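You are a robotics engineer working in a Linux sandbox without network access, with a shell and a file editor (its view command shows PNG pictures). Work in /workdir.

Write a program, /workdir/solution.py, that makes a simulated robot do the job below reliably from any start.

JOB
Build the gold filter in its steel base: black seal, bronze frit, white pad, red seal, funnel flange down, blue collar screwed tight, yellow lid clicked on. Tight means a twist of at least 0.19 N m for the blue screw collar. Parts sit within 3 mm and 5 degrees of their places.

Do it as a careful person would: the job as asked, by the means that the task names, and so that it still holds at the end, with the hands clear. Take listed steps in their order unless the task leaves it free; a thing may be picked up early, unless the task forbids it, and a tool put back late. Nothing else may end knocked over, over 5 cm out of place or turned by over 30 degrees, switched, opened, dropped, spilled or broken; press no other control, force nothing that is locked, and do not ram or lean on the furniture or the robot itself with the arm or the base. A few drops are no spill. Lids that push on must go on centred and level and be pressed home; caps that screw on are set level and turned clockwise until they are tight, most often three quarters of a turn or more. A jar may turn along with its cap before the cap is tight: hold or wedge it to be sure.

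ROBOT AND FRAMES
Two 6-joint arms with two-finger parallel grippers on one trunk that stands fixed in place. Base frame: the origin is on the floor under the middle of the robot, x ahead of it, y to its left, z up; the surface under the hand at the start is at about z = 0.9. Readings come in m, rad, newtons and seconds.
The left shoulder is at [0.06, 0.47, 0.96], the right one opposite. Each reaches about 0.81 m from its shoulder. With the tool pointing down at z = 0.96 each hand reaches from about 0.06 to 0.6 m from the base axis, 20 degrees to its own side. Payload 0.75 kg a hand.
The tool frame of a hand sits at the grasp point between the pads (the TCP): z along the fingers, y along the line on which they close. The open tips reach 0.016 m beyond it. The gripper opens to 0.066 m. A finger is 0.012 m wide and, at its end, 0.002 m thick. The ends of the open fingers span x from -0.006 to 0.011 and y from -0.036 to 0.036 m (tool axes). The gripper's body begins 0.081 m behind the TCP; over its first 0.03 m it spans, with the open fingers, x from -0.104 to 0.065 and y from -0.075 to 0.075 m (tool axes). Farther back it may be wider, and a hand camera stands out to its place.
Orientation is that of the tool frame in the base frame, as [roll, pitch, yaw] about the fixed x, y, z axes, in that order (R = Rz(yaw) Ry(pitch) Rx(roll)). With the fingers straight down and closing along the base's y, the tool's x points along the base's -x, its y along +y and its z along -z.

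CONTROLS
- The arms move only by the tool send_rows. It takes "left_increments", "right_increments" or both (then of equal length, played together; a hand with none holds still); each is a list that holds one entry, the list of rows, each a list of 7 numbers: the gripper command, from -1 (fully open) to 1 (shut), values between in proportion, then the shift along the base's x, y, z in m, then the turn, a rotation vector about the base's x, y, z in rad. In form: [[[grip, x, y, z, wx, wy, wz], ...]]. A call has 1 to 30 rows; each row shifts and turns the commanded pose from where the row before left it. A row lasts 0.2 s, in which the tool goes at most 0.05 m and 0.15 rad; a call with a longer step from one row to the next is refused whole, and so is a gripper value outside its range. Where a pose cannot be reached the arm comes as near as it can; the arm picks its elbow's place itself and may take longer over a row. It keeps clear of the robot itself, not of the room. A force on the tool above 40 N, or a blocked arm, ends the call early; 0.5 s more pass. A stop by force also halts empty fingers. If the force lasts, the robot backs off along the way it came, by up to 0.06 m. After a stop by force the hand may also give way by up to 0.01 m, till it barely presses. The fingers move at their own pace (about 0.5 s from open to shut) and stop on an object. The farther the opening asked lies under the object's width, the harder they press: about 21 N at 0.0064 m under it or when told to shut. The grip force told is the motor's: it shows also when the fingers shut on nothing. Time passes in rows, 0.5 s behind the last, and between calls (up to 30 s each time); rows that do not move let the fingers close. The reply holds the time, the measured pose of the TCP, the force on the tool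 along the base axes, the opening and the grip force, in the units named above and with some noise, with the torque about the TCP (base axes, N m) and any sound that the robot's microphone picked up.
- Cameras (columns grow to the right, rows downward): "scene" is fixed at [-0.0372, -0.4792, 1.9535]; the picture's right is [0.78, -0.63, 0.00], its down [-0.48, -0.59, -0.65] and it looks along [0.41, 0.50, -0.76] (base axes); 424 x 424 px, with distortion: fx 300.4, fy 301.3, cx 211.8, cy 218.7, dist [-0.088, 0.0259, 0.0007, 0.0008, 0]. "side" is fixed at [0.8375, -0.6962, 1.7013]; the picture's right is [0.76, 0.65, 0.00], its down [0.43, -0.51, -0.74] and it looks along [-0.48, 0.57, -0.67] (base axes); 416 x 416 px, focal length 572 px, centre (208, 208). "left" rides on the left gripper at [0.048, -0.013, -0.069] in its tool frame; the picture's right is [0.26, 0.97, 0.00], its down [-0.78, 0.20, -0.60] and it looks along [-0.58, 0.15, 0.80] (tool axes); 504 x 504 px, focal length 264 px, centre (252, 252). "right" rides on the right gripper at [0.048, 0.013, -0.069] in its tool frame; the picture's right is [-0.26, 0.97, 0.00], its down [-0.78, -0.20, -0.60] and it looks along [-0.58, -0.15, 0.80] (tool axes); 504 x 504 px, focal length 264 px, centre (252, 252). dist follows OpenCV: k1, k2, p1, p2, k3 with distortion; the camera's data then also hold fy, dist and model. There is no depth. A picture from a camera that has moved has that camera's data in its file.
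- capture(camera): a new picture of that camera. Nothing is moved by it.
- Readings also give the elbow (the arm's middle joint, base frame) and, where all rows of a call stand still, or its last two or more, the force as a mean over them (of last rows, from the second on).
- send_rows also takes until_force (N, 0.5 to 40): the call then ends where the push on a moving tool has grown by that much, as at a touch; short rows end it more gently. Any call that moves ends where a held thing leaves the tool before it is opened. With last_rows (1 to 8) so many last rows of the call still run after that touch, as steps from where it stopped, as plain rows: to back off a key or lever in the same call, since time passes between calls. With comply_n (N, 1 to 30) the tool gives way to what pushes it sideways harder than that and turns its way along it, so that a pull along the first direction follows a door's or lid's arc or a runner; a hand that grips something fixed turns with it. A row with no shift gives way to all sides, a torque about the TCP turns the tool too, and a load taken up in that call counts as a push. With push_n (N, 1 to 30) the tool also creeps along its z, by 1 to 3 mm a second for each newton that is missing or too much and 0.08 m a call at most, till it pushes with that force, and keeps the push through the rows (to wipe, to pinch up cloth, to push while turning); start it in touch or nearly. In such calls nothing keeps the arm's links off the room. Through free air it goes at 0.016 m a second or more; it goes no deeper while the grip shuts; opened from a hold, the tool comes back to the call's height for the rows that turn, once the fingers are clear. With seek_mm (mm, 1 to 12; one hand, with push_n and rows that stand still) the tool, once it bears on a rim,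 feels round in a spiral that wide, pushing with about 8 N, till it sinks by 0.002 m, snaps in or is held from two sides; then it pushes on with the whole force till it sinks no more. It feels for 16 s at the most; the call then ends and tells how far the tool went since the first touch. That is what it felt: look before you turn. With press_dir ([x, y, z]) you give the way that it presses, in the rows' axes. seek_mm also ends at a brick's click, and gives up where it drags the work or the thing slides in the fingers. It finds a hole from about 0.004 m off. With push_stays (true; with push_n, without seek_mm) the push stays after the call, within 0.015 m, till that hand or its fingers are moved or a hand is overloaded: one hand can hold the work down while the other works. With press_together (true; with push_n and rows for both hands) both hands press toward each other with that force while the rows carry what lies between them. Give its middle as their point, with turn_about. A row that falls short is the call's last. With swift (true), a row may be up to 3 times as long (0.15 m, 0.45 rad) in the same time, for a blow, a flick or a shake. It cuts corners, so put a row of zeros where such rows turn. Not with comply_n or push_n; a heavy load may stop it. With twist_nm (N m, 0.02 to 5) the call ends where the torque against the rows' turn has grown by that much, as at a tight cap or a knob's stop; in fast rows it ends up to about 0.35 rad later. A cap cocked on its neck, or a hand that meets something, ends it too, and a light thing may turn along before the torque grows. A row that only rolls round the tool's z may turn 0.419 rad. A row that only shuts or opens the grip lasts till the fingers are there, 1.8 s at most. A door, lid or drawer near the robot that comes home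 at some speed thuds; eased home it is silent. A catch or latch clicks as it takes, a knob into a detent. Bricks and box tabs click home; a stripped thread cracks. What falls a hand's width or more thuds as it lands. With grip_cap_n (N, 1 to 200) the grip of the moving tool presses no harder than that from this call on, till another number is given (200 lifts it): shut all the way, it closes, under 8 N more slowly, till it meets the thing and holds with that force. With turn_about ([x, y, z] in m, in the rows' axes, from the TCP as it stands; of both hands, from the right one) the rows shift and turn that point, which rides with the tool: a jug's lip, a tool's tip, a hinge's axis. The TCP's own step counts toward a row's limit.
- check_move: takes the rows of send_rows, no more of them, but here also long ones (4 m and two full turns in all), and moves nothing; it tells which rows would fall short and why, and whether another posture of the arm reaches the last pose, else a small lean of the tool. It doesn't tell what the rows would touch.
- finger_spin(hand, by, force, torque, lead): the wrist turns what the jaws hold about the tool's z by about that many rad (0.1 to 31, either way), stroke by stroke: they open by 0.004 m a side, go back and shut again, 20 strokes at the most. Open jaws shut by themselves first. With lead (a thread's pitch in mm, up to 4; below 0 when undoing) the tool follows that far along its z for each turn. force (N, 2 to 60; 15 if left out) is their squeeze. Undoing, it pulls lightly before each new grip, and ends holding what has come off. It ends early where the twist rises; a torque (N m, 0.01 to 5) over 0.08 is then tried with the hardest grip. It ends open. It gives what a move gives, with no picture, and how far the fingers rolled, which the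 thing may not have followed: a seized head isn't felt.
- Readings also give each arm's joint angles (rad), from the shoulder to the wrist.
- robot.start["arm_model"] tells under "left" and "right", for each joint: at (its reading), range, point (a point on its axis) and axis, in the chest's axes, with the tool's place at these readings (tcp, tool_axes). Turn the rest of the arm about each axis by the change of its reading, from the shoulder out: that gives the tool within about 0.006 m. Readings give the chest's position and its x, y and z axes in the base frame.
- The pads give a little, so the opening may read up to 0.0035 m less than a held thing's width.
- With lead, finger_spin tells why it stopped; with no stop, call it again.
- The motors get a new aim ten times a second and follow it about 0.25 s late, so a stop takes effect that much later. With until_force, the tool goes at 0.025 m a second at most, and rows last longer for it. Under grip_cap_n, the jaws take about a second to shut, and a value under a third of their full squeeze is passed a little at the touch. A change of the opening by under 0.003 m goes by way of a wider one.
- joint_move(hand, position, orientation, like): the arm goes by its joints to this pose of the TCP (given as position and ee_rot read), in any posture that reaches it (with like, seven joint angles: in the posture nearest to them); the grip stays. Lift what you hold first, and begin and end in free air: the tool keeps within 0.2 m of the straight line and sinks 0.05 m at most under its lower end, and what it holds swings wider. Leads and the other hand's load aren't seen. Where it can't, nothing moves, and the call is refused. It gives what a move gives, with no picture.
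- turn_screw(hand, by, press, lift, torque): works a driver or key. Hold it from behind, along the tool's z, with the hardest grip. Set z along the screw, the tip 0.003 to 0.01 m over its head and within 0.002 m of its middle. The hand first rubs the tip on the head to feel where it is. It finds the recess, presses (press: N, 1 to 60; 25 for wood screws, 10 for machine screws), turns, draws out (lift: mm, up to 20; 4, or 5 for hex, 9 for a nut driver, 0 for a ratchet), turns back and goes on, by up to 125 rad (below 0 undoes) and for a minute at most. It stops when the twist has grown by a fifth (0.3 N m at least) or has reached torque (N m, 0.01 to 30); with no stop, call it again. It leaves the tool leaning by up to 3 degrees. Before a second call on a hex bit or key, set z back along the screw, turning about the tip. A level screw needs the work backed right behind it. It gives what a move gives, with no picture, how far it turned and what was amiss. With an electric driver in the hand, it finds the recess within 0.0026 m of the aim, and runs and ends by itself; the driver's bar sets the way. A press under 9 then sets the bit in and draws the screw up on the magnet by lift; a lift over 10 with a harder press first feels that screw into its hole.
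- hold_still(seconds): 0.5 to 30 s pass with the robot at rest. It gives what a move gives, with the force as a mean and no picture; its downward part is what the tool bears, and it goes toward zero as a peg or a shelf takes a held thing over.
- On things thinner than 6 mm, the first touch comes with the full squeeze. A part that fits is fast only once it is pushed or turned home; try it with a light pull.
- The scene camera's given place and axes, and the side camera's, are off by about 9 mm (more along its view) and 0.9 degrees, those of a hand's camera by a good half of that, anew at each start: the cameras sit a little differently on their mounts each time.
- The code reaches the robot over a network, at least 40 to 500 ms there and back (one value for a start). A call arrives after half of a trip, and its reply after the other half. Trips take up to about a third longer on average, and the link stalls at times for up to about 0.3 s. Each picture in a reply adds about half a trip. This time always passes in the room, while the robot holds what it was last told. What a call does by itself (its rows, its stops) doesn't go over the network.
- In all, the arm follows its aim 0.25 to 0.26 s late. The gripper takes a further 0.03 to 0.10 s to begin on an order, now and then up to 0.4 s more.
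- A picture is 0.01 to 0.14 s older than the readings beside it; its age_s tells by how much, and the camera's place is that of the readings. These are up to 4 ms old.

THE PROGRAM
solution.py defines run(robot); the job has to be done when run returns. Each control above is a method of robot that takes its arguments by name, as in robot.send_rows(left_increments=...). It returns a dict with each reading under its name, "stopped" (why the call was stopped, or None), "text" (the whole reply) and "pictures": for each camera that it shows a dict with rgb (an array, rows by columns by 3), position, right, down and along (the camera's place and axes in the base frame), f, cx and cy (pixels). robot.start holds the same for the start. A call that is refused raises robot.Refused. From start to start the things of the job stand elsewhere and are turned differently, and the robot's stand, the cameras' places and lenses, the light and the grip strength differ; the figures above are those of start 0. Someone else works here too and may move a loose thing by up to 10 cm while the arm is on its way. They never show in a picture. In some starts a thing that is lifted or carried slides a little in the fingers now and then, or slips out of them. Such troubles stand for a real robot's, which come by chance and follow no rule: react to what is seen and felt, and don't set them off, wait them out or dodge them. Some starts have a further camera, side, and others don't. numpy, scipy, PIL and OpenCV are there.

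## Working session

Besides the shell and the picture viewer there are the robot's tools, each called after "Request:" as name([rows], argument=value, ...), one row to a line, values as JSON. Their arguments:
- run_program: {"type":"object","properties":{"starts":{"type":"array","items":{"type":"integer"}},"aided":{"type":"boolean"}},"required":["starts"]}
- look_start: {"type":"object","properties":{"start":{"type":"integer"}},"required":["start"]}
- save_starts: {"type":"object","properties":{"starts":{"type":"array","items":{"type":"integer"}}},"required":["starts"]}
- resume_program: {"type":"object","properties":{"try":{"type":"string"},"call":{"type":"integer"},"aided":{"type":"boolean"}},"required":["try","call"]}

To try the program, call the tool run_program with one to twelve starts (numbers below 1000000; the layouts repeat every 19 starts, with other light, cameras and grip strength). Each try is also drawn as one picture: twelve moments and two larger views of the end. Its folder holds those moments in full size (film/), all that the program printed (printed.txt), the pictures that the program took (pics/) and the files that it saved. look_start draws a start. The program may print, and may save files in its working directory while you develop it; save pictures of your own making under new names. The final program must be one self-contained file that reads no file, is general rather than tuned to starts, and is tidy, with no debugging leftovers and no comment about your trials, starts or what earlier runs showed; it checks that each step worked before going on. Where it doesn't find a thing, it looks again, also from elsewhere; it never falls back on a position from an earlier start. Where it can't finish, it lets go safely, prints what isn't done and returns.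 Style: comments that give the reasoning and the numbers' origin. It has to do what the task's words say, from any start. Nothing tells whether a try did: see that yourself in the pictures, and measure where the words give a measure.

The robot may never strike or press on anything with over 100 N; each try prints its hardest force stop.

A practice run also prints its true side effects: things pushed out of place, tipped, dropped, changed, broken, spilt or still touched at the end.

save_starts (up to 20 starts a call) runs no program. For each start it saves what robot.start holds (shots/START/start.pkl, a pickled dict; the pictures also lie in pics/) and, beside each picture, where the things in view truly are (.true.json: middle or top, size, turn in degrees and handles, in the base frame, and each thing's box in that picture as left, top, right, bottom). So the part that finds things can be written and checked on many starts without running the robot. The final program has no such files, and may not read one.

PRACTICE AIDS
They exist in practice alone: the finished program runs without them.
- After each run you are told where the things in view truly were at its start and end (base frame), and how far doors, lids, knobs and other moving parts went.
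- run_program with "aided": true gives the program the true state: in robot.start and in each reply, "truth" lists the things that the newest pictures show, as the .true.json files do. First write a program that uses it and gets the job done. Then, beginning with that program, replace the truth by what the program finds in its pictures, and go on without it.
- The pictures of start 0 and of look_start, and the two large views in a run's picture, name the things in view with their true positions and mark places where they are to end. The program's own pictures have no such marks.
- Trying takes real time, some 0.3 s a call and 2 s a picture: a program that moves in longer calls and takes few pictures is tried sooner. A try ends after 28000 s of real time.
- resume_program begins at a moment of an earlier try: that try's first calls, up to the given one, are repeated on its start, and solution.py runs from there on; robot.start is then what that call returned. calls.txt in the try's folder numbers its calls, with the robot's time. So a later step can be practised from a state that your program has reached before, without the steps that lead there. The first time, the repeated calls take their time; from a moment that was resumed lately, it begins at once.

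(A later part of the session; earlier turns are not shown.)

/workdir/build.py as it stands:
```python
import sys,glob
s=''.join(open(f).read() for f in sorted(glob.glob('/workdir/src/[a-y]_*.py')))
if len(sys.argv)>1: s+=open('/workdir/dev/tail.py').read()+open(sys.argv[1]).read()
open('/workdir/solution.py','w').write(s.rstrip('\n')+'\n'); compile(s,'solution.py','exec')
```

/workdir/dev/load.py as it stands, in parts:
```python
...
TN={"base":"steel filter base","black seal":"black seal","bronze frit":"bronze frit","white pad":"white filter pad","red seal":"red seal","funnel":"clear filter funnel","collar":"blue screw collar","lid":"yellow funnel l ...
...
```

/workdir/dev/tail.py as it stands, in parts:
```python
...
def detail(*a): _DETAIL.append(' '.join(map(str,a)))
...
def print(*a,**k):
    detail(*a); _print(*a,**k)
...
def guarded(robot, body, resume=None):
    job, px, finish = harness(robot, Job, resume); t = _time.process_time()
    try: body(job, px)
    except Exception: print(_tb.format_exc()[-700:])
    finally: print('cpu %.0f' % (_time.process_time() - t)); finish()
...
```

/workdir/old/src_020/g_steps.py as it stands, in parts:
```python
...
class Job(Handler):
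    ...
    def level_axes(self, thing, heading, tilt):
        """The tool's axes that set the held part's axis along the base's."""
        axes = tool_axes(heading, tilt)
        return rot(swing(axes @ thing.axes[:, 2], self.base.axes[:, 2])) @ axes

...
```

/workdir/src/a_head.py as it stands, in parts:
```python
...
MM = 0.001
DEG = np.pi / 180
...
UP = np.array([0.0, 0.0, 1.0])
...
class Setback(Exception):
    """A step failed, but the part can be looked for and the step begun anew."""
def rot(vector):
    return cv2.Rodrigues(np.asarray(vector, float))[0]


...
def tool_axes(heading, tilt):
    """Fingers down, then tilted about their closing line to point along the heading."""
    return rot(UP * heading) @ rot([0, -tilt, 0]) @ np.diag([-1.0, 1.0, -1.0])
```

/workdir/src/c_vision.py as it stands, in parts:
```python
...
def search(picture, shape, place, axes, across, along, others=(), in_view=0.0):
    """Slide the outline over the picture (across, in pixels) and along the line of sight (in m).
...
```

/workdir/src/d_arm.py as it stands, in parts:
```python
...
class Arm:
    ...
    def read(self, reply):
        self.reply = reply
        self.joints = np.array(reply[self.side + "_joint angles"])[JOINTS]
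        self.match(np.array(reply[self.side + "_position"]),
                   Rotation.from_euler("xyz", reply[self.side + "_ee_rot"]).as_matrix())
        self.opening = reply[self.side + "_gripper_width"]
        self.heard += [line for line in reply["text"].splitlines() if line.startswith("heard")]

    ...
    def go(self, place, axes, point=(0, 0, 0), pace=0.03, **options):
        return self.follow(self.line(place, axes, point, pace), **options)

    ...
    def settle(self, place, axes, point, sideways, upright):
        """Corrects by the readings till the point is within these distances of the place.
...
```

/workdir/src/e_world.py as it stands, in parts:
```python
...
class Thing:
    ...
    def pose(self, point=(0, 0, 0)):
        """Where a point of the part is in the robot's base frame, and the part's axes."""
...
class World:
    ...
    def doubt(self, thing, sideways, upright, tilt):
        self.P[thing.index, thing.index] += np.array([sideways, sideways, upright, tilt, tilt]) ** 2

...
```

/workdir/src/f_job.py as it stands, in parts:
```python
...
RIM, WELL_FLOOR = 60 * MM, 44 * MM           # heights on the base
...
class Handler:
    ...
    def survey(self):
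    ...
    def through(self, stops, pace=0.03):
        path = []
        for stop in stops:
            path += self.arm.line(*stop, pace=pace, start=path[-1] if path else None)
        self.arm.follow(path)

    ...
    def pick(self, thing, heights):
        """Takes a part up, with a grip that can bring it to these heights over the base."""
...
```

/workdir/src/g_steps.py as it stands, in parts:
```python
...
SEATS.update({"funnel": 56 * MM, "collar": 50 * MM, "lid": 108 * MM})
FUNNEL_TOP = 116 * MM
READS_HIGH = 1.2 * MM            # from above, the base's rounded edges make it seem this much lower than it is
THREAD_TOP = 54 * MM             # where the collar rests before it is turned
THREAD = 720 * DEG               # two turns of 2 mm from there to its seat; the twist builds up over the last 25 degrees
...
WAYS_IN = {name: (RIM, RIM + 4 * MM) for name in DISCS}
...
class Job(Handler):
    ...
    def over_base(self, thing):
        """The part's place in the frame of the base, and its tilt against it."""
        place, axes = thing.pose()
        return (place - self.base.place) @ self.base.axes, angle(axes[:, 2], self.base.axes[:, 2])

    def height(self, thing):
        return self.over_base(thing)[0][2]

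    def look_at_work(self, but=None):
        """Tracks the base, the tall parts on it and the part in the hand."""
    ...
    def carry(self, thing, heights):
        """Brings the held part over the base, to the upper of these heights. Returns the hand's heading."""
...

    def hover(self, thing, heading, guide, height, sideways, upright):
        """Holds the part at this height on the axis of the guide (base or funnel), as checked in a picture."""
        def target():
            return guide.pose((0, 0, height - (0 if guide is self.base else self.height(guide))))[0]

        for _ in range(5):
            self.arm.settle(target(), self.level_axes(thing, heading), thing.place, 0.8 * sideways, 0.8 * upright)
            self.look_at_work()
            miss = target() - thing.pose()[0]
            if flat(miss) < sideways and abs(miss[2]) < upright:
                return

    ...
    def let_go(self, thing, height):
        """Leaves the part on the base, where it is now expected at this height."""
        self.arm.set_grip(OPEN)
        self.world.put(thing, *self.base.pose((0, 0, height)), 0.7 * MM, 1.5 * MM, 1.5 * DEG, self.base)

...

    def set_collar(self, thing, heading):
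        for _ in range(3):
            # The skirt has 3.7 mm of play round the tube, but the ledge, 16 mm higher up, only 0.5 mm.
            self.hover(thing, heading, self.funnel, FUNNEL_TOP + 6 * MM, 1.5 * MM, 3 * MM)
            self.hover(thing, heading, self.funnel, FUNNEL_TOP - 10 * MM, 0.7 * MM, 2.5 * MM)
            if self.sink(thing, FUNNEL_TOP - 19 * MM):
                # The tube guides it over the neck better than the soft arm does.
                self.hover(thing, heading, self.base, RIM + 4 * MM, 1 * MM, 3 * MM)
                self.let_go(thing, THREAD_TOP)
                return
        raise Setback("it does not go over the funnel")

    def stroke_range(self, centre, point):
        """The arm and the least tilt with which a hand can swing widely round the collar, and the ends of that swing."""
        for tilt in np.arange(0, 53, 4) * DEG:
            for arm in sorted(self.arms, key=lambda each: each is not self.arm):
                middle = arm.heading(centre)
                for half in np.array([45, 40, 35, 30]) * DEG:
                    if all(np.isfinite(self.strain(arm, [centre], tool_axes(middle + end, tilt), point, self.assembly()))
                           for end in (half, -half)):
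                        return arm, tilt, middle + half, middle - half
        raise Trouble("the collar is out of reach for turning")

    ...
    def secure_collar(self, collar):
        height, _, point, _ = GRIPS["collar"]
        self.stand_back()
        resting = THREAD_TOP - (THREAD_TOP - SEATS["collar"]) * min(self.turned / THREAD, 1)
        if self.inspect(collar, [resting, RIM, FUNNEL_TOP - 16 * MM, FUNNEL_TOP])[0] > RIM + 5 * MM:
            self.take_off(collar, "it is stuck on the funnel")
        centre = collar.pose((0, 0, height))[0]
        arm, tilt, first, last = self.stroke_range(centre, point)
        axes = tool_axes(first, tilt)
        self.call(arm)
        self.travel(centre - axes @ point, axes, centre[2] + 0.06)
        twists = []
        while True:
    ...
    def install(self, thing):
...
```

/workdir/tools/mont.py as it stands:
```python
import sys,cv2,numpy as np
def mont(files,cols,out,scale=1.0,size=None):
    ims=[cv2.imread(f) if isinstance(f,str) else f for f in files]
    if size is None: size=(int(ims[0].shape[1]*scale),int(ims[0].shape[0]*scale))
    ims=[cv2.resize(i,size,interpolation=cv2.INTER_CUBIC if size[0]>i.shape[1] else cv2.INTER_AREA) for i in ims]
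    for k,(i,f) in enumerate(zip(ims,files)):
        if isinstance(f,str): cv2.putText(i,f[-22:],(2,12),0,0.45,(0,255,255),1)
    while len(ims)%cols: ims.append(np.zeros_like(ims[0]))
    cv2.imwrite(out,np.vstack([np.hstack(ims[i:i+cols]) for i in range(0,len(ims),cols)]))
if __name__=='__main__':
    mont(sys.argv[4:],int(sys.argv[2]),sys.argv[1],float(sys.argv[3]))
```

```bash
cd /workdir && awk '/MARK .bronze frit/,/MARK .white pad/' runs/031_start29/detail.txt | cut -c1-200 | head -90
```

```text
MARK 'bronze frit' call 51 t 87.7 {}
PLAN bronze frit left tilt 24 heading -47
   [52] send_rows r 12  p [0.2331, -0.3819, 1.1465] F [-0.3, 0.5, -1.7] Mz 0.0 w 0.0659
   [53] send_rows l 16  p [0.442, 0.0564, 0.9833] F [-0.7, 0.1, 1.0] Mz 0.0 w 0.0659
  [54] L16 l bronze frit view 1.00 sup 0.94 surp 1.4 [-5.8 -4.4 -0.9] [-0.1 -0.4]  TRUE [0.436, 0.053, 0.917] yaw -97.0 tilt 0
   [55] send_rows l 3  p [0.4331, 0.0537, 0.9395] F [0.2, -0.8, 1.4] Mz -0.01 w 0.0659
  [56] L17 l bronze frit view 1.00 sup 1.00 surp 0.7 [-0.1 -0.6  0.2] [ 0.1 -0.4]  TRUE [0.436, 0.053, 0.917] yaw -97.0 tilt 0
   [57] send_rows l 5  p [0.4343, 0.0533, 0.9355] F [1.6, -2.4, -0.1] Mz -0.01 w 0.0659
   [58] send_rows l 5  p [0.4333, 0.0532, 0.9361] F [-0.3, 0.2, -1.2] Mz -0.06 w 0.0659
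   [59] send_rows l 5  p [0.4356, 0.0501, 0.9421] F [0.9, -1.6, -1.1] Mz -0.02 w 0.0659
   [60] send_rows l 3  p [0.4357, 0.0505, 0.9319] F [-0.5, -0.5, 1.8] Mz -0.01 w 0.0659
  [61] L18 l bronze frit view 1.00 sup 1.00 surp 0.9 [-0.5 -0.1  0.1] [ 0.  -0.1]  TRUE [0.436, 0.053, 0.917] yaw -97.0 tilt 0
   [62] send_rows l 5  p [0.4356, 0.051, 0.9261] F [0.4, -0.7, 1.1] Mz -0.02 w 0.0659
   [63] send_rows l 5  p [0.4344, 0.051, 0.9256] F [2.0, -2.4, -0.9] Mz 0.01 w 0.0659
   [64] send_rows l 5  p [0.4358, 0.0498, 0.9294] F [1.3, -0.5, -0.9] Mz -0.02 w 0.0659
   [65] send_rows l 5  p [0.435, 0.0489, 0.9302] F [4.1, -5.3, -0.7] Mz -0.03 w 0.0659
   [66] send_rows l 5  p [0.4343, 0.0523, 0.9277] F [3.5, -4.5, -0.6] Mz -0.02 w 0.0659
   [67] send_rows l 5  p [0.4339, 0.0514, 0.9285] F [-0.2, -0.9, -1.5] Mz 0.01 w 0.0659
  [68] L19 l bronze frit view 1.00 sup 1.00 surp 0.4 [ 0.1  0.1 -0. ] [-0.  0.]  TRUE [0.436, 0.053, 0.917] yaw -97.0 tilt 0
   [69] send_rows l 1 {'grip_cap_n': 8} p [0.4346, 0.0501, 0.9311] F [1.5, -2.9, -0.1] Mz -0.02 w 0.0361
   [70] send_rows l 5  p [0.4353, 0.0501, 0.9534] F [0.2, -0.2, -3.3] Mz -0.02 w 0.0367
  [71] L20 l bronze frit view 0.90 sup 0.16 surp 2.3 [ 0.7  2.2 -0.3] [-0.5 -1. ] over [106.6 140.2  37.1] 0.3 TRUE [109. 139.  15.] tilt 0
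  [71] L20 l bronze frit view 0.99 sup 0.35 surp 4.0 [ -0.7   5.7 -10.9] [-3.4 -7.9] over [106.6 140.2  37.1] 0.3 TRUE [109. 139.  15.] tilt 0
bronze frit: it is not seen in the fingers; trying again
MARK 'recover bronze frit' call 71 t 120.8 {}
   [72] send_rows l 5  p [0.4357, 0.0498, 0.9554] F [-0.7, 0.1, 0.4] Mz 0.0 w 0.0145 stopped in row 1 (left hand): the held thing left the tool; the commanded pose is now the measured one
bronze frit: it slipped out of the fingers; trying again
MARK 'recover bronze frit+' call 72 t 122.2 {}
   [73] send_rows l 1  p [0.4357, 0.0497, 0.9554] F [-1.5, 0.8, 0.2] Mz 0.01 w 0.0659
   [74] send_rows l 4  p [0.4382, 0.047, 1.0139] F [0.5, -2.2, -1.7] Mz 0.02 w 0.0659
   [75] send_rows l 9  p [0.3268, 0.0476, 1.1217] F [-3.5, 6.1, -3.0] Mz -0.02 w 0.0659
  [76] L21 l collar      view 0.00 sup 0.00 surp 0.0 [0. 0. 0.] [0. 0.]  TRUE [0.312, -0.305, 0.91] yaw 135.0 tilt 0
  [76] L21 l red seal    view 1.00 sup 1.00 surp 0.3 [-0.2  1.6 -0.3] [0.1 0. ]  TRUE [0.446, 0.124, 0.916] yaw -97.0 tilt 0
  [76] L21 l bronze frit view 1.00 sup 1.00 surp 0.3 [-1.   0.7  2.1] [-0.1  0. ]  TRUE [0.439, 0.056, 0.917] yaw -93.0 tilt 0
  [76] L21 l lid         view 0.49 sup 1.00 surp 1.9 [11.1  3.6 -1.8] [-0.2 -0.2]  TRUE [0.41, -0.193, 0.906] yaw -63.0 tilt 0
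  [76] L21 l base        view 0.77 sup 0.87 surp 1.4 [ 5.4 -0.3 -1.6] [-0.  -0.5]  TRUE [0.341, -0.081, 0.93] yaw -80.0 tilt 0
  [76] L21 l white pad   view 1.00 sup 1.00 surp 0.4 [-0.3  0.1  0.2] [ 0. -0.]  TRUE [0.374, 0.134, 0.916] yaw -97.0 tilt 0
  [76] L21 l funnel      view 0.00 sup 0.00 surp 0.0 [0. 0. 0.] [0. 0.]  TRUE [0.281, -0.21, 0.93] yaw -19.0 tilt 0
PLAN bronze frit left tilt 24 heading -62
   [77] send_rows l 12  p [0.4432, 0.056, 0.9776] F [-0.1, -0.2, 2.3] Mz -0.03 w 0.0659
  [78] L22 l bronze frit view 1.00 sup 0.95 surp 1.4 [-5.6 -2.6  6.2] [-0.4 -0.1]  TRUE [0.439, 0.056, 0.917] yaw -93.0 tilt 0
   [79] send_rows l 3  p [0.4371, 0.0545, 0.9481] F [2.7, -3.8, 0.9] Mz -0.03 w 0.0659
  [80] L23 l bronze frit view 1.00 sup 1.00 surp 0.5 [-0.2 -0.4  0.6] [ 0.1 -0.1]  TRUE [0.439, 0.056, 0.917] yaw -93.0 tilt 0
   [81] send_rows l 5  p [0.4373, 0.0529, 0.9475] F [2.4, -2.3, -0.2] Mz -0.05 w 0.0659
   [82] send_rows l 3  p [0.4369, 0.0537, 0.9293] F [-0.1, 0.0, 1.4] Mz 0.0 w 0.0659
  [83] L24 l bronze frit view 1.00 sup 1.00 surp 0.5 [-0.   0.1  0.3] [0.1 0. ]  TRUE [0.439, 0.056, 0.917] yaw -93.0 tilt 0
   [84] send_rows l 5  p [0.4373, 0.0537, 0.9297] F [0.8, 0.4, -0.5] Mz 0.0 w 0.0659
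   [85] send_rows l 5  p [0.4371, 0.0531, 0.9309] F [0.5, -0.2, -0.9] Mz 0.01 w 0.0659
   [86] send_rows l 5  p [0.4375, 0.0527, 0.9325] F [1.2, -0.8, -0.7] Mz -0.01 w 0.0659
  [87] L25 l bronze frit view 1.00 sup 1.00 surp 0.5 [-0.1 -0.  -0.2] [ 0. -0.]  TRUE [0.439, 0.056, 0.917] yaw -93.0 tilt 0
   [88] send_rows l 2 {'push_n': 2} p [0.4387, 0.0515, 0.9336] F [3.9, -4.1, 0.9] Mz -0.05 w 0.0659
   [89] send_rows l 1 {'grip_cap_n': 8} p [0.4383, 0.0519, 0.9327] F [1.9, -2.2, 0.4] Mz -0.01 w 0.0361
   [90] send_rows l 5  p [0.4398, 0.0504, 0.9624] F [0.2, -0.8, -2.2] Mz 0.01 w 0.0361
  [91] L26 l bronze frit view 0.85 sup 0.93 surp 0.7 [ 0.4 -0.5  0.3] [0.2 0.1] over [109.4 141.3  42.7] 0.6 TRUE [111. 137.  45.] tilt 1
  [91] L26 l bronze frit view 0.85 sup 0.93 surp 0.2 [ 0.4 -0.6  0.3] [0.2 0.1] over [109.4 141.3  42.7] 0.6 TRUE [111. 137.  45.] tilt 1
MARK 'carry bronze frit' call 91 t 149.8 {}
   [92] send_rows l 11  p [0.3275, -0.0925, 1.0313] F [-3.1, 7.2, -2.6] Mz -0.01 w 0.0361
  [93] L27 l base        view 0.81 sup 0.90 surp 0.7 [-0.9  1.1 -1.1] [-0.   0.2]  TRUE [0.341, -0.081, 0.93] yaw -80.0 tilt 0
  [93] L27 l bronze frit view 0.85 sup 0.91 surp 0.2 [ 0. -0. -0.] [0. 0.] over [ -1.8  -5.4 113.8] 1.4 TRUE [ -2.  -6. 113.] tilt 1
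  [93] L27 l bronze frit view 0.85 sup 0.91 surp 0.0 [ 0.  -0.1 -0.1] [0. 0.] over [ -1.8  -5.4 113.8] 1.4 TRUE [ -2.  -6. 113.] tilt 1
   [94] send_rows l 5  p [0.3318, -0.0885, 0.9918] F [4.0, -9.3, 2.0] Mz 0.05 w 0.0361
   [95] send_rows l 5  p [0.3296, -0.0862, 1.0006] F [2.6, -7.5, 1.6] Mz 0.0 w 0.0361
  [96] L28 l base        view 0.69 sup 0.86 surp 0.4 [-0.   0.3  0.1] [ 0.1 -0. ]  TRUE [0.341, -0.081, 0.93] yaw -80.0 tilt 0
  [96] L28 l bronze frit view 0.85 sup 0.93 surp 0.4 [ 0.  -0.  -0.1] [-0.2 -0. ] over [-0.   0.7 82.8] 0.3 TRUE [-0.  1. 83.] tilt 0
  [96] L28 l bronze frit view 0.86 sup 0.92 surp 0.1 [ 0.  -0.1 -0.1] [-0.2 -0.1] over [-0.   0.7 82.8] 0.3 TRUE [-0.  1. 83.] tilt 0
MARK 'above bronze frit' call 96 t 157.4 {'heading': np.float64(-1.1047375945433906)}
   [97] send_rows l 4  p [0.3292, -0.086, 0.9789] F [2.2, -5.0, 1.7] Mz 0.01 w 0.0361
   [98] send_rows l 5  p [0.3298, -0.0863, 0.9774] F [2.6, -5.3, 0.8] Mz 0.03 w 0.0361
   [99] send_rows l 5  p [0.329, -0.0856, 0.981] F [-1.6, 4.0, -2.3] Mz -0.03 w 0.0361
   [100] send_rows l 5  p [0.3292, -0.0874, 0.9832] F [-2.4, 5.7, -1.9] Mz 0.01 w 0.0361
   [101] send_rows l 5  p [0.3289, -0.0864, 0.9802] F [-1.9, 2.8, 0.1] Mz -0.01 w 0.0361
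   [102] send_rows l 5  p [0.3291, -0.0869, 0.9799] F [-0.5, 0.7, -0.7] Mz -0.01 w 0.0361
  [103] L29 l base        view 0.62 sup 0.79 surp 1.1 [-0.2  0.2  0.4] [0.1 0.1]  TRUE [0.341, -0.081, 0.93] yaw -80.0 tilt 0
  [103] L29 l bronze frit view 0.85 sup 0.96 surp 0.5 [-0.1  0.1  0.1] [0.2 0. ] over [-0.2 -0.2 61.9] 0.2 TRUE [-1. -0. 62.] tilt 0
  [103] L29 l bronze frit view 0.85 sup 0.96 surp 0.2 [-0.2  0.3  0.3] [0.3 0.1] over [-0.2 -0.2 61.9] 0.2 TRUE [-1. -0. 62.] tilt 0
LET GO bronze frit [-0.3 -0.1 62. ] 0.0
   [104] send_rows l 1  p [0.3294, -0.0873, 0.979] F [2.4, -3.2, 1.6] Mz 0.0 w 0.0659
MARK 'secure bronze frit' call 104 t 170.1 {}
   [105] send_rows l 7  p [0.3251, -0.0789, 1.0245] F [1.9, -1.6, -2.9] Mz -0.02 w 0.0659
  [106] L30 l base        view 0.86 sup 0.84 surp 0.3 [ 0.2  0.1 -0.4] [ 0. -0.]  TRUE [0.341, -0.081, 0.93] yaw -80.0 tilt 0
WELL bronze frit L30 0.2 0.91 ('TRUE', array([-1., -0., 47.]), 0)
MARK 'white pad' call 106 t 172.2 {}
```

```bash
cd /workdir && awk '/MARK .above collar/,/MARK .secure collar/' runs/031_start12/detail.txt | grep -v " base  " | cut -c1-200 | head -70
```

```text
MARK 'above collar' call 213 t 296.7 {'heading': np.float64(0.948095145241803)}
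   [214] send_rows r 3  p [0.3361, -0.0688, 1.0397] F [5.4, 6.8, 1.9] Mz 0.01 w 0.056
   [215] send_rows r 5  p [0.3346, -0.0709, 1.0408] F [-1.1, -2.1, -2.5] Mz 0.01 w 0.056
   [216] send_rows r 5  p [0.3346, -0.0696, 1.0411] F [-0.1, -1.7, -2.8] Mz 0.01 w 0.056
  [217] L66 r funnel      view 0.53 sup 0.71 surp 0.8 [-0.1 -0.   0.3] [-0.   0.1] over [-0.4 -0.3 56.6] 0.1 TRUE [-0.  0. 56.] tilt 0
  [217] L66 r collar      view 0.90 sup 0.99 surp 0.1 [-0.  0. -0.] [0. 0.] over [ -1.6   0.4 123.8] 0.2 TRUE [ -1.   1. 122.] tilt 0
  [217] L66 r collar      view 0.90 sup 0.99 surp 0.0 [ 0.  0. -0.] [0. 0.] over [ -1.6   0.4 123.8] 0.2 TRUE [ -1.   1. 122.] tilt 0
   [218] send_rows r 3  p [0.3355, -0.0686, 1.0243] F [5.2, 6.7, 2.6] Mz 0.03 w 0.056
   [219] send_rows r 5  p [0.3351, -0.0715, 1.0236] F [-0.7, -0.7, -2.3] Mz 0.01 w 0.056
   [220] send_rows r 5  p [0.3355, -0.0694, 1.0231] F [4.1, 6.8, 2.0] Mz -0.02 w 0.056
   [221] send_rows r 5  p [0.336, -0.0704, 1.0234] F [2.0, 1.7, -1.6] Mz 0.0 w 0.056
   [222] send_rows r 5  p [0.335, -0.0703, 1.0237] F [1.6, 2.1, -0.8] Mz 0.0 w 0.056
  [223] L67 r funnel      view 0.68 sup 0.68 surp 2.1 [-0.3 -0.2  1.2] [ 0.1 -0.2] over [-0.5 -0.3 56.7] 0.1 TRUE [-0.  0. 56.] tilt 0
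  [223] L67 r collar      view 0.75 sup 0.97 surp 0.3 [ 0.   0.  -0.1] [-0.1 -0. ] over [ -0.9  -0.1 105.8] 0.1 TRUE [ -1.   0. 104.] tilt 0
  [223] L67 r collar      view 0.75 sup 0.97 surp 0.0 [ 0.   0.  -0.1] [-0.1 -0. ] over [ -0.9  -0.1 105.8] 0.1 TRUE [ -1.   0. 104.] tilt 0
   [224] send_rows r 5  p [0.3347, -0.0715, 1.019] F [3.8, 7.0, 5.2] Mz 0.0 w 0.056
  [225] L68 r funnel      view 0.77 sup 0.72 surp 1.0 [-0.1 -0.1  0.4] [ 0. -0.] over [-0.5 -0.3 57. ] 0.1 TRUE [-0.  0. 56.] tilt 0
  [225] L68 r collar      view 0.74 sup 0.98 surp 0.1 [ 0. -0. -0.] [-0.1 -0. ] over [ -1.2  -0.8 101. ] 0.4 TRUE [ -1.  -1. 100.] tilt 1
  [225] L68 r collar      view 0.74 sup 0.98 surp 0.0 [ 0.  0. -0.] [-0.1 -0. ] over [ -1.2  -0.8 101. ] 0.4 TRUE [ -1.  -1. 100.] tilt 1
   [226] send_rows r 5 {'push_n': 5} p [0.3346, -0.0717, 1.0188] F [3.2, 6.1, 6.3] Mz 0.03 w 0.056
  [227] L69 r funnel      view 0.76 sup 0.71 surp 0.6 [-0.1  0.   0.1] [-0. -0.] over [-0.5 -0.3 57.2] 0.2 TRUE [-0.  0. 56.] tilt 0
  [227] L69 r collar      view 0.74 sup 0.98 surp 0.0 [0. 0. 0.] [ 0. -0.] over [ -1.1  -0.7 100.8] 0.8 TRUE [ -1.  -1. 100.] tilt 1
  [227] L69 r collar      view 0.74 sup 0.98 surp 0.0 [-0.  0.  0.] [ 0. -0.] over [ -1.1  -0.7 100.8] 0.8 TRUE [ -1.  -1. 100.] tilt 1
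   [228] send_rows r 5 {'push_n': 8, 'seek_mm': 2.5} p [0.3359, -0.0695, 1.0143] F [-0.2, 0.5, 14.5] Mz 0.1 w 0.0559
  [229] L70 r funnel      view 0.76 sup 0.79 surp 3.9 [0.2 0.7 0.5] [-0.2  0.1] over [-0.5 -0.3 57.3] 0.2 TRUE [-0.  1. 56.] tilt 0
  [229] L70 r collar      view 0.72 sup 0.44 surp 1.4 [-0.2 -0.3 -0.2] [-0.9 -0.5] over [ 0.7  1.3 95.9] 1.9 TRUE [ 1.  1. 96.] tilt 14
  [229] L70 r collar      view 0.70 sup 0.92 surp 1.6 [1.2 1.5 1.6] [ 5.9 -9.6] over [ 0.7  1.3 95.9] 1.9 TRUE [ 1.  1. 96.] tilt 14
SLID collar call 229 [-2.  -0.1 -1.6] 11
   [230] send_rows r 5 {'push_n': 8, 'seek_mm': 4} p [0.3373, -0.0627, 1.0108] F [-2.8, -8.0, 9.7] Mz 0.06 w 0.0555
  [231] L71 r funnel      view 0.79 sup 0.32 surp 2.8 [-0.1 -0.3  0.6] [ 0.4 -0.1] over [-0.5 -0.2 57.4] 0.2 TRUE [ 1.  5. 58.] tilt 8
  [231] L71 r collar      view 0.59 sup 0.52 surp 2.1 [0.  0.7 0.1] [1.  0.7] over [ 3.2  9.5 94.5] 13.2 TRUE [ 2.  8. 97.] tilt 6
  [231] L71 r collar      view 0.63 sup 0.98 surp 1.7 [-0.8 -0.7  4.3] [-3.4  6.4] over [ 3.2  9.5 94.5] 13.2 TRUE [ 2.  8. 97.] tilt 6
SLID collar call 231 [ 0.9  0.1 -4.3] 7
   [232] send_rows r 4  p [0.3281, -0.0624, 1.0235] F [-3.0, -6.3, -1.9] Mz -0.01 w 0.0553
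   [233] send_rows r 6  p [0.3356, -0.0691, 1.0293] F [-2.3, -2.5, -3.0] Mz 0.04 w 0.0553
   [234] send_rows r 5  p [0.3362, -0.0681, 1.0321] F [4.0, 5.2, 1.7] Mz 0.01 w 0.0553
   [235] send_rows r 5  p [0.3337, -0.0693, 1.0335] F [4.8, 7.9, 3.0] Mz 0.02 w 0.0553
   [236] send_rows r 5  p [0.3348, -0.07, 1.034] F [0.8, 1.4, -2.0] Mz 0.0 w 0.0553
  [237] L72 r funnel      view 0.58 sup 0.77 surp 1.3 [0.1 0.3 0.3] [-0.1 -0.1] over [-0.5 -0.2 57.4] 0.2 TRUE [-0.  0. 56.] tilt 0
  [237] L72 r collar      view 0.86 sup 0.99 surp 0.5 [0.  0.  0.1] [-0.2  0. ] over [ -1.1   0.  123.2] 0.4 TRUE [ -1.   0. 121.] tilt 1
  [237] L72 r collar      view 0.86 sup 0.99 surp 0.0 [0.  0.  0.1] [-0.2  0. ] over [ -1.1   0.  123.2] 0.4 TRUE [ -1.   0. 121.] tilt 1
   [238] send_rows r 3  p [0.3361, -0.0693, 1.0171] F [4.3, 7.7, 1.2] Mz -0.01 w 0.0553
   [239] send_rows r 5  p [0.3354, -0.0703, 1.0172] F [2.4, 3.3, -0.4] Mz -0.02 w 0.0553
  [240] L73 r funnel      view 0.69 sup 0.76 surp 1.5 [0.  0.2 0.5] [-0.  0.] over [-0.5 -0.2 57.4] 0.2 TRUE [-0.  0. 56.] tilt 0
  [240] L73 r collar      view 0.71 sup 0.97 surp 0.3 [-0. -0.  0.] [-0.1  0.1] over [ -0.5  -0.1 106.1] 0.2 TRUE [ -0.   0. 105.] tilt 0
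  [240] L73 r collar      view 0.71 sup 0.97 surp 0.0 [-0.  -0.   0.1] [-0.1  0.1] over [ -0.5  -0.1 106.1] 0.2 TRUE [ -0.   0. 105.] tilt 0
   [241] send_rows r 5  p [0.3348, -0.0715, 1.0126] F [4.1, 5.8, 5.7] Mz -0.01 w 0.0553
  [242] L74 r funnel      view 0.73 sup 0.76 surp 1.2 [0.2 0.1 0. ] [0.1 0.1] over [-0.5 -0.2 57.5] 0.2 TRUE [-0.  0. 56.] tilt 0
  [242] L74 r collar      view 0.70 sup 0.97 surp 0.2 [-0. -0.  0.] [-0.1  0.1] over [ -1.2  -1.2 101.6] 0.5 TRUE [ -1.  -1. 100.] tilt 1
  [242] L74 r collar      view 0.70 sup 0.97 surp 0.0 [-0.  -0.   0.1] [-0.1  0.1] over [ -1.2  -1.2 101.6] 0.5 TRUE [ -1.  -1. 100.] tilt 1
   [243] send_rows r 5 {'push_n': 5} p [0.3348, -0.0715, 1.0125] F [4.1, 7.0, 6.9] Mz -0.02 w 0.0553
  [244] L75 r funnel      view 0.73 sup 0.75 surp 1.1 [ 0.1  0.1 -0. ] [-0.   0.1] over [-0.5 -0.2 57.5] 0.2 TRUE [-0.  0. 56.] tilt 0
  [244] L75 r collar      view 0.70 sup 0.99 surp 0.1 [ 0. -0.  0.] [-0.  -0.1] over [ -1.1  -1.2 101.6] 0.6 TRUE [ -1.  -1. 100.] tilt 1
  [244] L75 r collar      view 0.70 sup 0.99 surp 0.0 [0. 0. 0.] [-0.  -0.1] over [ -1.1  -1.2 101.6] 0.6 TRUE [ -1.  -1. 100.] tilt 1
   [245] send_rows r 5 {'push_n': 8, 'seek_mm': 2.5} p [0.3368, -0.0723, 0.9703] F [1.6, 2.1, 1.6] Mz 0.05 w 0.0553 stopped in row 5 (right hand): it sank and bears again, or is held from two sides; t
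  [246] L76 r funnel      view 0.77 sup 0.49 surp 3.7 [0.4 0.1 0.8] [ 0.3 -0.5] over [-0.5 -0.2 57.5] 0.2 TRUE [ 1. -2. 57.] tilt 3
  [246] L76 r collar      view 0.26 sup 0.95 surp 1.7 [ 0.1 -0.   0.9] [0.6 0.3] over [ 0.7 -0.3 59. ] 2.5 TRUE [ 1. -1. 59.] tilt 3
  [246] L76 r collar      view 0.27 sup 0.91 surp 0.5 [ 0.1 -0.   1.5] [0.8 0. ] over [ 0.7 -0.3 59. ] 2.5 TRUE [ 1. -1. 59.] tilt 3
   [247] send_rows r 2  p [0.3362, -0.0694, 0.9787] F [-3.5, -5.3, -3.0] Mz -0.03 w 0.0553
   [248] send_rows r 5  p [0.335, -0.0711, 0.9734] F [0.8, 2.2, 1.6] Mz 0.02 w 0.0553
   [249] send_rows r 5  p [0.335, -0.0711, 0.9733] F [-2.8, -1.8, -0.4] Mz 0.02 w 0.0553
   [250] send_rows r 5  p [0.3359, -0.0706, 0.9719] F [-0.5, 2.6, 1.6] Mz 0.01 w 0.0553
   [251] send_rows r 5  p [0.3348, -0.0708, 0.9741] F [2.6, 4.1, 0.2] Mz -0.02 w 0.0553
   [252] send_rows r 5  p [0.3355, -0.0705, 0.9743] F [0.3, -0.1, -2.2] Mz 0.02 w 0.0553
  [253] L77 r funnel      view 0.75 sup 0.76 surp 2.5 [ 0.   0.4 -0.8] [ 0.  -0.2] over [-0.5 -0.2 57.5] 0.2 TRUE [-0.  0. 56.] tilt 0
  [253] L77 r collar      view 0.34 sup 0.95 surp 0.8 [-0.   0.   0.3] [-0. -0.] over [-0.3  0.2 63.4] 0.3 TRUE [-0.  0. 63.] tilt 1
  [253] L77 r collar      view 0.34 sup 0.93 surp 0.2 [-0.  -0.   0.5] [-0.  -0.1] over [-0.3  0.2 63.4] 0.3 TRUE [-0.  0. 63.] tilt 1
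LET GO collar [-0.3  0.2 63.7] 0.3
   [254] send_rows r 1  p [0.3355, -0.0704, 0.9747] F [-0.3, 0.5, -1.8] Mz 0.02 w 0.0659
MARK 'secure collar' call 254 t 390.4 {}
```

```bash
cd /workdir && cat > dev/catch.py <<'E'
import glob,re,sys,numpy as np
for f in sorted(sum([glob.glob(f'runs/{r}_*/detail.txt') for r in sys.argv[1:]],[])):
    T=open(f).read(); out=[]
    for n,entry in (('funnel',60),('collar',100),('lid',116)):
        m=re.search(r"MARK 'above %s' .*?float64\((.*?)\).*?LET GO"%n,T,re.S)
        if not m: continue
        h=float(m.group(1)); seg=m.group(0); R=np.array([[np.cos(h),np.sin(h)],[-np.sin(h),np.cos(h)]])
        L={}
        for k,name,o in re.findall(r'L(\d+) . (\w+) .*over \[(.*?)\]',seg): L.setdefault(int(k),{})[name]=np.array(o.split(),float)
        seq=[(v[n]-(v.get('funnel',np.zeros(3))*[1,1,0] if n!='funnel' else 0)) for v in L.values() if n in v]
        i=next((i for i,p in enumerate(seq) if p[2]<entry+2.2),None)
        if i: 
            a,b=R@seq[i-1][:2],R@seq[i][:2]
            out.append('%s (%4.1f %4.1f)>(%4.1f %4.1f) %5.1f p%d s%d'%(n[:3],*a,*b,seq[i][2]-entry,seg.count("'push_n': 5"),seg.count('seek_mm')))
    print(f[5:16].ljust(12),' | '.join(out))
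E
python dev/catch.py 026 030 031
```

```text
026_start0/  fun ( 0.4  0.4)>(-0.3  0.2)  -2.9 p0 s0 | col ( 0.1 -0.3)>(-0.2 -0.2)   1.2 p1 s1 | lid (-0.0 -0.4)>( 1.4 -0.2)  -2.2 p0 s0
026_start10  
026_start2/  fun ( 0.2  0.1)>(-1.1  0.1)  -1.9 p0 s0 | col ( 0.8 -0.3)>(-0.2  0.4)   1.9 p1 s1
026_start4/  fun ( 0.2  0.2)>( 0.1  0.2)  -2.2 p0 s0 | col ( 0.3  0.2)>(-0.8  0.2)  -3.0 p1 s0 | lid (-0.0 -0.5)>(-1.0 -0.5)  -3.4 p0 s0
026_start5/  fun (-0.1 -0.1)>(-0.1 -0.2)  -2.6 p0 s0 | col ( 0.0  0.1)>( 0.0  0.3)  -5.2 p0 s0 | lid (-0.4  0.2)>(-0.4 -0.1)  -4.9 p0 s0
026_start7/  fun (-0.2 -0.5)>(-1.4 -0.4)  -0.1 p1 s0 | col (-0.2  0.1)>(-1.3  0.1)   1.2 p1 s1 | lid (-1.0 -0.3)>(-1.6  0.0)   1.2 p1 s1
030_start11  fun (-0.5 -0.3)>(-3.2 -0.4)   1.1 p1 s1 | col (-0.5  0.2)>(-0.8  0.7)   1.4 p1 s2 | lid (-0.9  0.3)>(-0.7  0.4)   0.5 p1 s1
030_start14  fun (-0.2 -0.5)>(-0.8 -0.3)  -1.9 p0 s0 | col ( 0.5 -0.5)>(-0.9 -0.1)   1.4 p1 s2 | lid ( 0.1 -0.4)>(-0.6 -0.3)   0.6 p1 s0
030_start18  fun ( 0.6 -0.3)>( 0.8  0.2)   0.0 p1 s1 | col (-0.2  0.0)>(-0.5 -0.1)  -6.3 p0 s0 | lid (-0.1 -0.1)>( 1.0  0.2)  -0.8 p1 s1
030_start35  fun (-0.2  0.8)>(-0.8  0.2)  -2.5 p0 s0 | col ( 0.2  0.5)>(-1.2  0.5)   0.5 p1 s1 | lid ( 0.4  0.1)>(-0.5  0.2)  -3.7 p0 s0
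030_start36  fun (-0.2 -0.1)>(-1.1  0.2)  -2.9 p0 s0 | col (-0.9 -0.5)>(-0.9 -0.5) -10.2 p0 s0 | lid (-1.2 -0.1)>(-0.1 -0.2)   1.2 p1 s1
031_start12  fun ( 0.4 -0.5)>(-0.9 -0.3)  -0.7 p1 s0 | col (-0.1  0.4)>(-0.8  0.3)   1.0 p2 s3 | lid ( 0.3  0.1)>( 0.0  0.5)  -2.2 p0 s0
031_start15  fun ( 0.1  0.5)>( 0.3  0.6)  -2.1 p0 s0 | col ( 1.5 -0.1)>(-0.0 -0.1)   1.2 p1 s1
031_start29  fun ( 0.0 -0.4)>(-1.2 -0.4)  -1.9 p0 s0 | col (-0.0 -0.5)>(-1.6 -0.7)   1.5 p1 s2 | lid (-0.3 -0.1)>(-1.7 -0.1)   1.4 p1 s1
031_start30  fun (-0.6 -0.2)>(-1.8 -0.0)   0.2 p1 s0 | col (-0.1 -0.1)>(-1.0 -0.0)   0.7 p1 s1 | lid (-0.4 -0.3)>(-1.9 -0.2)   0.8 p1 s1
031_start31  fun (-0.7 -0.1)>(-0.9 -0.4)  -2.0 p0 s0 | col ( 0.4 -0.1)>( 0.0 -0.2)   2.0 p1 s2 | lid ( 0.1  0.1)>( 0.0 -0.6)  -4.4 p0 s0
031_start33  fun (-0.1  0.0)>(-1.8  0.3)   1.0 p1 s0 | col (-0.0 -0.8)>( 0.7 -1.2)  -0.9 p1 s2 | lid (-0.6  0.2)>(-1.4  0.3)   1.5 p1 s1
031_start46  fun ( 0.2  0.3)>(-0.3  0.3)  -0.9 p0 s0 | col ( 0.0  0.6)>( 1.2  0.0)  -0.1 p1 s1 | lid (-0.3  0.5)>(-1.9  0.9)   0.8 p1 s1
```

```bash
cd /workdir && cat > dev/catch2.py <<'E'
import glob,re,sys,numpy as np
for f in sorted(sum([glob.glob(f'runs/{r}_*/detail.txt') for r in sys.argv[1:]],[])):
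    T=open(f).read(); out=[]
    for n in ('funnel','collar','lid'):
        m=re.search(r"MARK 'above %s'.*?LET GO"%n,T,re.S)
        if not m: continue
        seg=m.group(0)
        mx=lambda k:max([int(t) for t in re.findall(r'L\d+ . %s .*tilt (\d+)'%k,seg)]+[0])
        F=max(float(x) for x in re.findall(r'F \[.*?, .*?, (.*?)\]',seg))
        out.append('%s: fun %d own %d F %.0f'%(n,mx('funnel'),mx(n),F))
    print(f[5:16].ljust(12),' | '.join(out))
E
python dev/catch2.py 026 030 031; grep -h "seek_mm" runs/03[01]*/detail.txt | sed 's/.*seek_mm/seek/' | cut -c1-260 | head -12
```

```text
026_start0/  funnel: fun 0 own 0 F 5 | collar: fun 0 own 12 F 6 | lid: fun 0 own 3 F 14
026_start10  
026_start2/  funnel: fun 0 own 0 F 7 | collar: fun 4 own 5 F 6 | lid: fun 1 own 1 F 15
026_start4/  funnel: fun 0 own 0 F 6 | collar: fun 0 own 1 F 3 | lid: fun 0 own 1 F 16
026_start5/  funnel: fun 1 own 1 F 12 | collar: fun 0 own 1 F 3 | lid: fun 0 own 1 F 16
026_start7/  funnel: fun 1 own 1 F 5 | collar: fun 6 own 1 F 6 | lid: fun 2 own 3 F 14
030_start11  funnel: fun 1 own 1 F 13 | collar: fun 3 own 6 F 10 | lid: fun 1 own 1 F 12
030_start14  funnel: fun 0 own 0 F 7 | collar: fun 3 own 14 F 12 | lid: fun 1 own 5 F 13
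030_start18  funnel: fun 1 own 1 F 8 | collar: fun 0 own 1 F 3 | lid: fun 2 own 3 F 13
030_start35  funnel: fun 1 own 1 F 6 | collar: fun 1 own 2 F 6 | lid: fun 0 own 1 F 11
030_start36  funnel: fun 2 own 2 F 7 | collar: fun 0 own 1 F 4 | lid: fun 1 own 3 F 12
031_start12  funnel: fun 1 own 1 F 9 | collar: fun 8 own 14 F 14 | lid: fun 0 own 1 F 12
031_start15  funnel: fun 1 own 1 F 7 | collar: fun 4 own 2 F 5 | lid: fun 1 own 3 F 13
031_start29  funnel: fun 1 own 1 F 8 | collar: fun 2 own 5 F 10 | lid: fun 0 own 3 F 13
031_start30  funnel: fun 1 own 1 F 6 | collar: fun 1 own 2 F 6 | lid: fun 2 own 5 F 13
031_start31  funnel: fun 1 own 1 F 6 | collar: fun 13 own 9 F 12 | lid: fun 0 own 1 F 12
031_start33  funnel: fun 2 own 2 F 8 | collar: fun 13 own 5 F 12 | lid: fun 1 own 6 F 14
031_start46  funnel: fun 0 own 0 F 6 | collar: fun 2 own 1 F 6 | lid: fun 1 own 1 F 14
seek': 2.5} p [0.4167, -0.0185, 1.0064] F [-1.2, 0.5, 13.1] Mz 0.14 w 0.0386
seek': 2.5} p [0.4171, -0.0194, 1.0193] F [-1.4, -4.2, 10.2] Mz 0.03 w 0.0554
seek': 4} p [0.415, -0.0194, 0.9741] F [-1.1, -2.3, 0.6] Mz -0.02 w 0.0554 stopped in row 5 (right hand): it sank and bears again, or is held from two sides; the commanded pose is now the measured one
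seek': 2.5} p [0.4117, -0.0203, 1.0255] F [0.4, 0.8, 4.3] Mz 0.01 w 0.0459 heard: snap stopped in row 5 (right hand): it sank and bears again, or is held from two sides; the commanded pose is now the measured one
seek': 2.5} p [0.3853, -0.1186, 1.0162] F [5.5, 8.2, 12.0] Mz 0.02 w 0.0557
seek': 4} p [0.3873, -0.119, 0.9782] F [1.2, 0.2, 4.7] Mz 0.03 w 0.0554 stopped in row 5 (right hand): it sank and bears again, or is held from two sides; the commanded pose is now the measured one
seek': 2.5} p [0.3219, 0.02, 1.0105] F [0.3, 0.8, 4.8] Mz -0.05 w 0.0388
seek': 2.5} p [0.3121, 0.0392, 1.0295] F [0.9, -1.5, 2.8] Mz 0.01 w 0.046 heard: snap stopped in row 5 (left hand): it sank and bears again, or is held from two sides; the commanded pose is now the measured one
seek': 2.5} p [0.4762, -0.043, 0.976] F [-2.0, -2.0, 3.6] Mz -0.04 w 0.0561 stopped in row 5 (right hand): it sank and bears again, or is held from two sides; the commanded pose is now the measured one
seek': 2.5} p [0.3775, 0.0275, 1.0287] F [-1.6, -3.2, 2.8] Mz 0.03 w 0.0461 stopped in row 5 (right hand): it sank and bears again, or is held from two sides; the commanded pose is now the measured one
seek': 2.5} p [0.3359, -0.0695, 1.0143] F [-0.2, 0.5, 14.5] Mz 0.1 w 0.0559
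seek': 4} p [0.3373, -0.0627, 1.0108] F [-2.8, -8.0, 9.7] Mz 0.06 w 0.0555
```

```bash
cd /workdir && python - <<'E'
def sub(f,a,b):
    s=open(f).read(); assert s.count(a)==1,(f,a,s.count(a)); open(f,'w').write(s.replace(a,b))
sub('src/g_steps.py','''    def hover(self, thing, heading, guide, height, sideways, upright):
        """Holds the part at this height on the axis of the guide (base or funnel), as checked in a picture."""''','''    def hover(self, thing, heading, guide, height, sideways, upright, lean=0.0):
        """Holds the part at this height on the axis of the guide (base or funnel), as checked in a picture.

        A lean lowers the side that is nearer to the arm.
        """''')
sub('src/g_steps.py','''            self.arm.settle(target(), self.level_axes(thing, heading), thing.place, 0.8 * sideways, 0.8 * upright)
''','''            axes = self.level_axes(thing, heading) @ rot([0, -lean, 0])
            self.arm.settle(target(), axes, thing.place, 0.8 * sideways, 0.8 * upright)
''')
a=open('src/g_steps.py').read(); i=a.index('    def set_collar'); j=a.index('    def stroke_range')
a=a[:i]+'''    def thread_on(self, collar, heading):
        """Brings the collar's ledge over the funnel's top. Returns whether it got past.

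        The skirt has 3.7 mm of play round the tube, but the ledge only 0.5 mm, and feeling for the way
        would drag the loose funnel along. So the collar leans: its low side passes the tube with room
        to spare, and is drawn up against it on the way down, which leaves all the play to the high side.
        """
        arm, outward = self.arm, rot(UP * heading)[:, 0]
        self.hover(collar, heading, self.funnel, FUNNEL_TOP - LEDGE + 6 * MM, 0.8 * MM, 2 * MM, 6 * DEG)
        place, axes = arm.pose()
        touch = place + UP * (FUNNEL_TOP - LEDGE - self.height(collar))
        self.through([(touch + UP * 2 * MM, axes), (touch - UP * 4 * MM + outward * 4 * MM, axes),
                      (touch - UP * 7 * MM + outward * 3 * MM, axes)], 0.002)
        self.world.doubt(self.funnel, 0.4 * MM, 0, 1 * DEG)
        self.look_at_work()
        return self.height(collar) < FUNNEL_TOP - LEDGE - 2.5 * MM

    def set_collar(self, thing, heading):
        self.hover(thing, heading, self.funnel, FUNNEL_TOP + 7 * MM, 1.5 * MM, 3 * MM, 6 * DEG)
        if not any(self.thread_on(thing, heading) for _ in range(8)):
            raise Setback("it does not go over the funnel")
        place, axes = thing.pose()
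        self.arm.go(self.base.pose((0, 0, FUNNEL_TOP - LEDGE - 10 * MM))[0], self.level_axes(thing, heading), thing.place, 0.004)
        # The tube guides it over the neck better than the soft arm does.
        self.hover(thing, heading, self.base, RIM + 4 * MM, 1 * MM, 3 * MM)
        self.let_go(thing, THREAD_TOP)

'''+a[j:]
a=a.replace('''FUNNEL_TOP = 116 * MM
''','''FUNNEL_TOP = 116 * MM
LEDGE = 16 * MM                  # from the collar's underside up to its ledge
''').replace('FUNNEL_TOP - 16 * MM, FUNNEL_TOP]','FUNNEL_TOP - LEDGE, FUNNEL_TOP]').replace('''        place, axes = thing.pose()
        self.arm.go(self.base.pose((0, 0, FUNNEL_TOP - LEDGE''','''        self.arm.go(self.base.pose((0, 0, FUNNEL_TOP - LEDGE''')
open('src/g_steps.py','w').write(a)
E
python - <<'E'
exec(open('/workdir/dev/load.py').read())
A=tool_axes(0,0.3); print(A@rot([0,-0.1,0])-tool_axes(0,0.4)); print((A@rot([0,-0.1,0])@A.T)@[1,0,0])
E
cat > dev/z2.py <<'E'
def run(robot):
    def body(job, px):
        job.survey(); job.install(job.funnel); c = job.things['collar']
        lowest, entry = WAYS_IN['collar']; hs = (lowest, entry + 0.02)
        job.pick(c, hs); h = job.carry(c, hs); out = []
        job.hover(c, h, job.funnel, FUNNEL_TOP + 7 * MM, 1.5 * MM, 3 * MM, 6 * DEG)
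        for k in range(6):
            ok = job.thread_on(c, h); T = px.truth
            out.append('%d h%.1f F%.0f f%s c%s' % (ok, job.height(c) * 1000, job.arm.reply[job.arm.side + '_wrist_force'][2], T.get(TN['funnel'], {}).get('tilt'), T.get(TN['collar'], {}).get('tilt')))
        print(round(job.tilt / DEG), ' | '.join(out))
    guarded(robot, body)
E
```

```text
[[ 0.  0. -0.]
 [ 0.  0.  0.]
 [ 0.  0.  0.]]
[0.995  0.     0.0998]
```

```bash
cd /workdir && python build.py dev/z2.py
```

```text
(no output)
```

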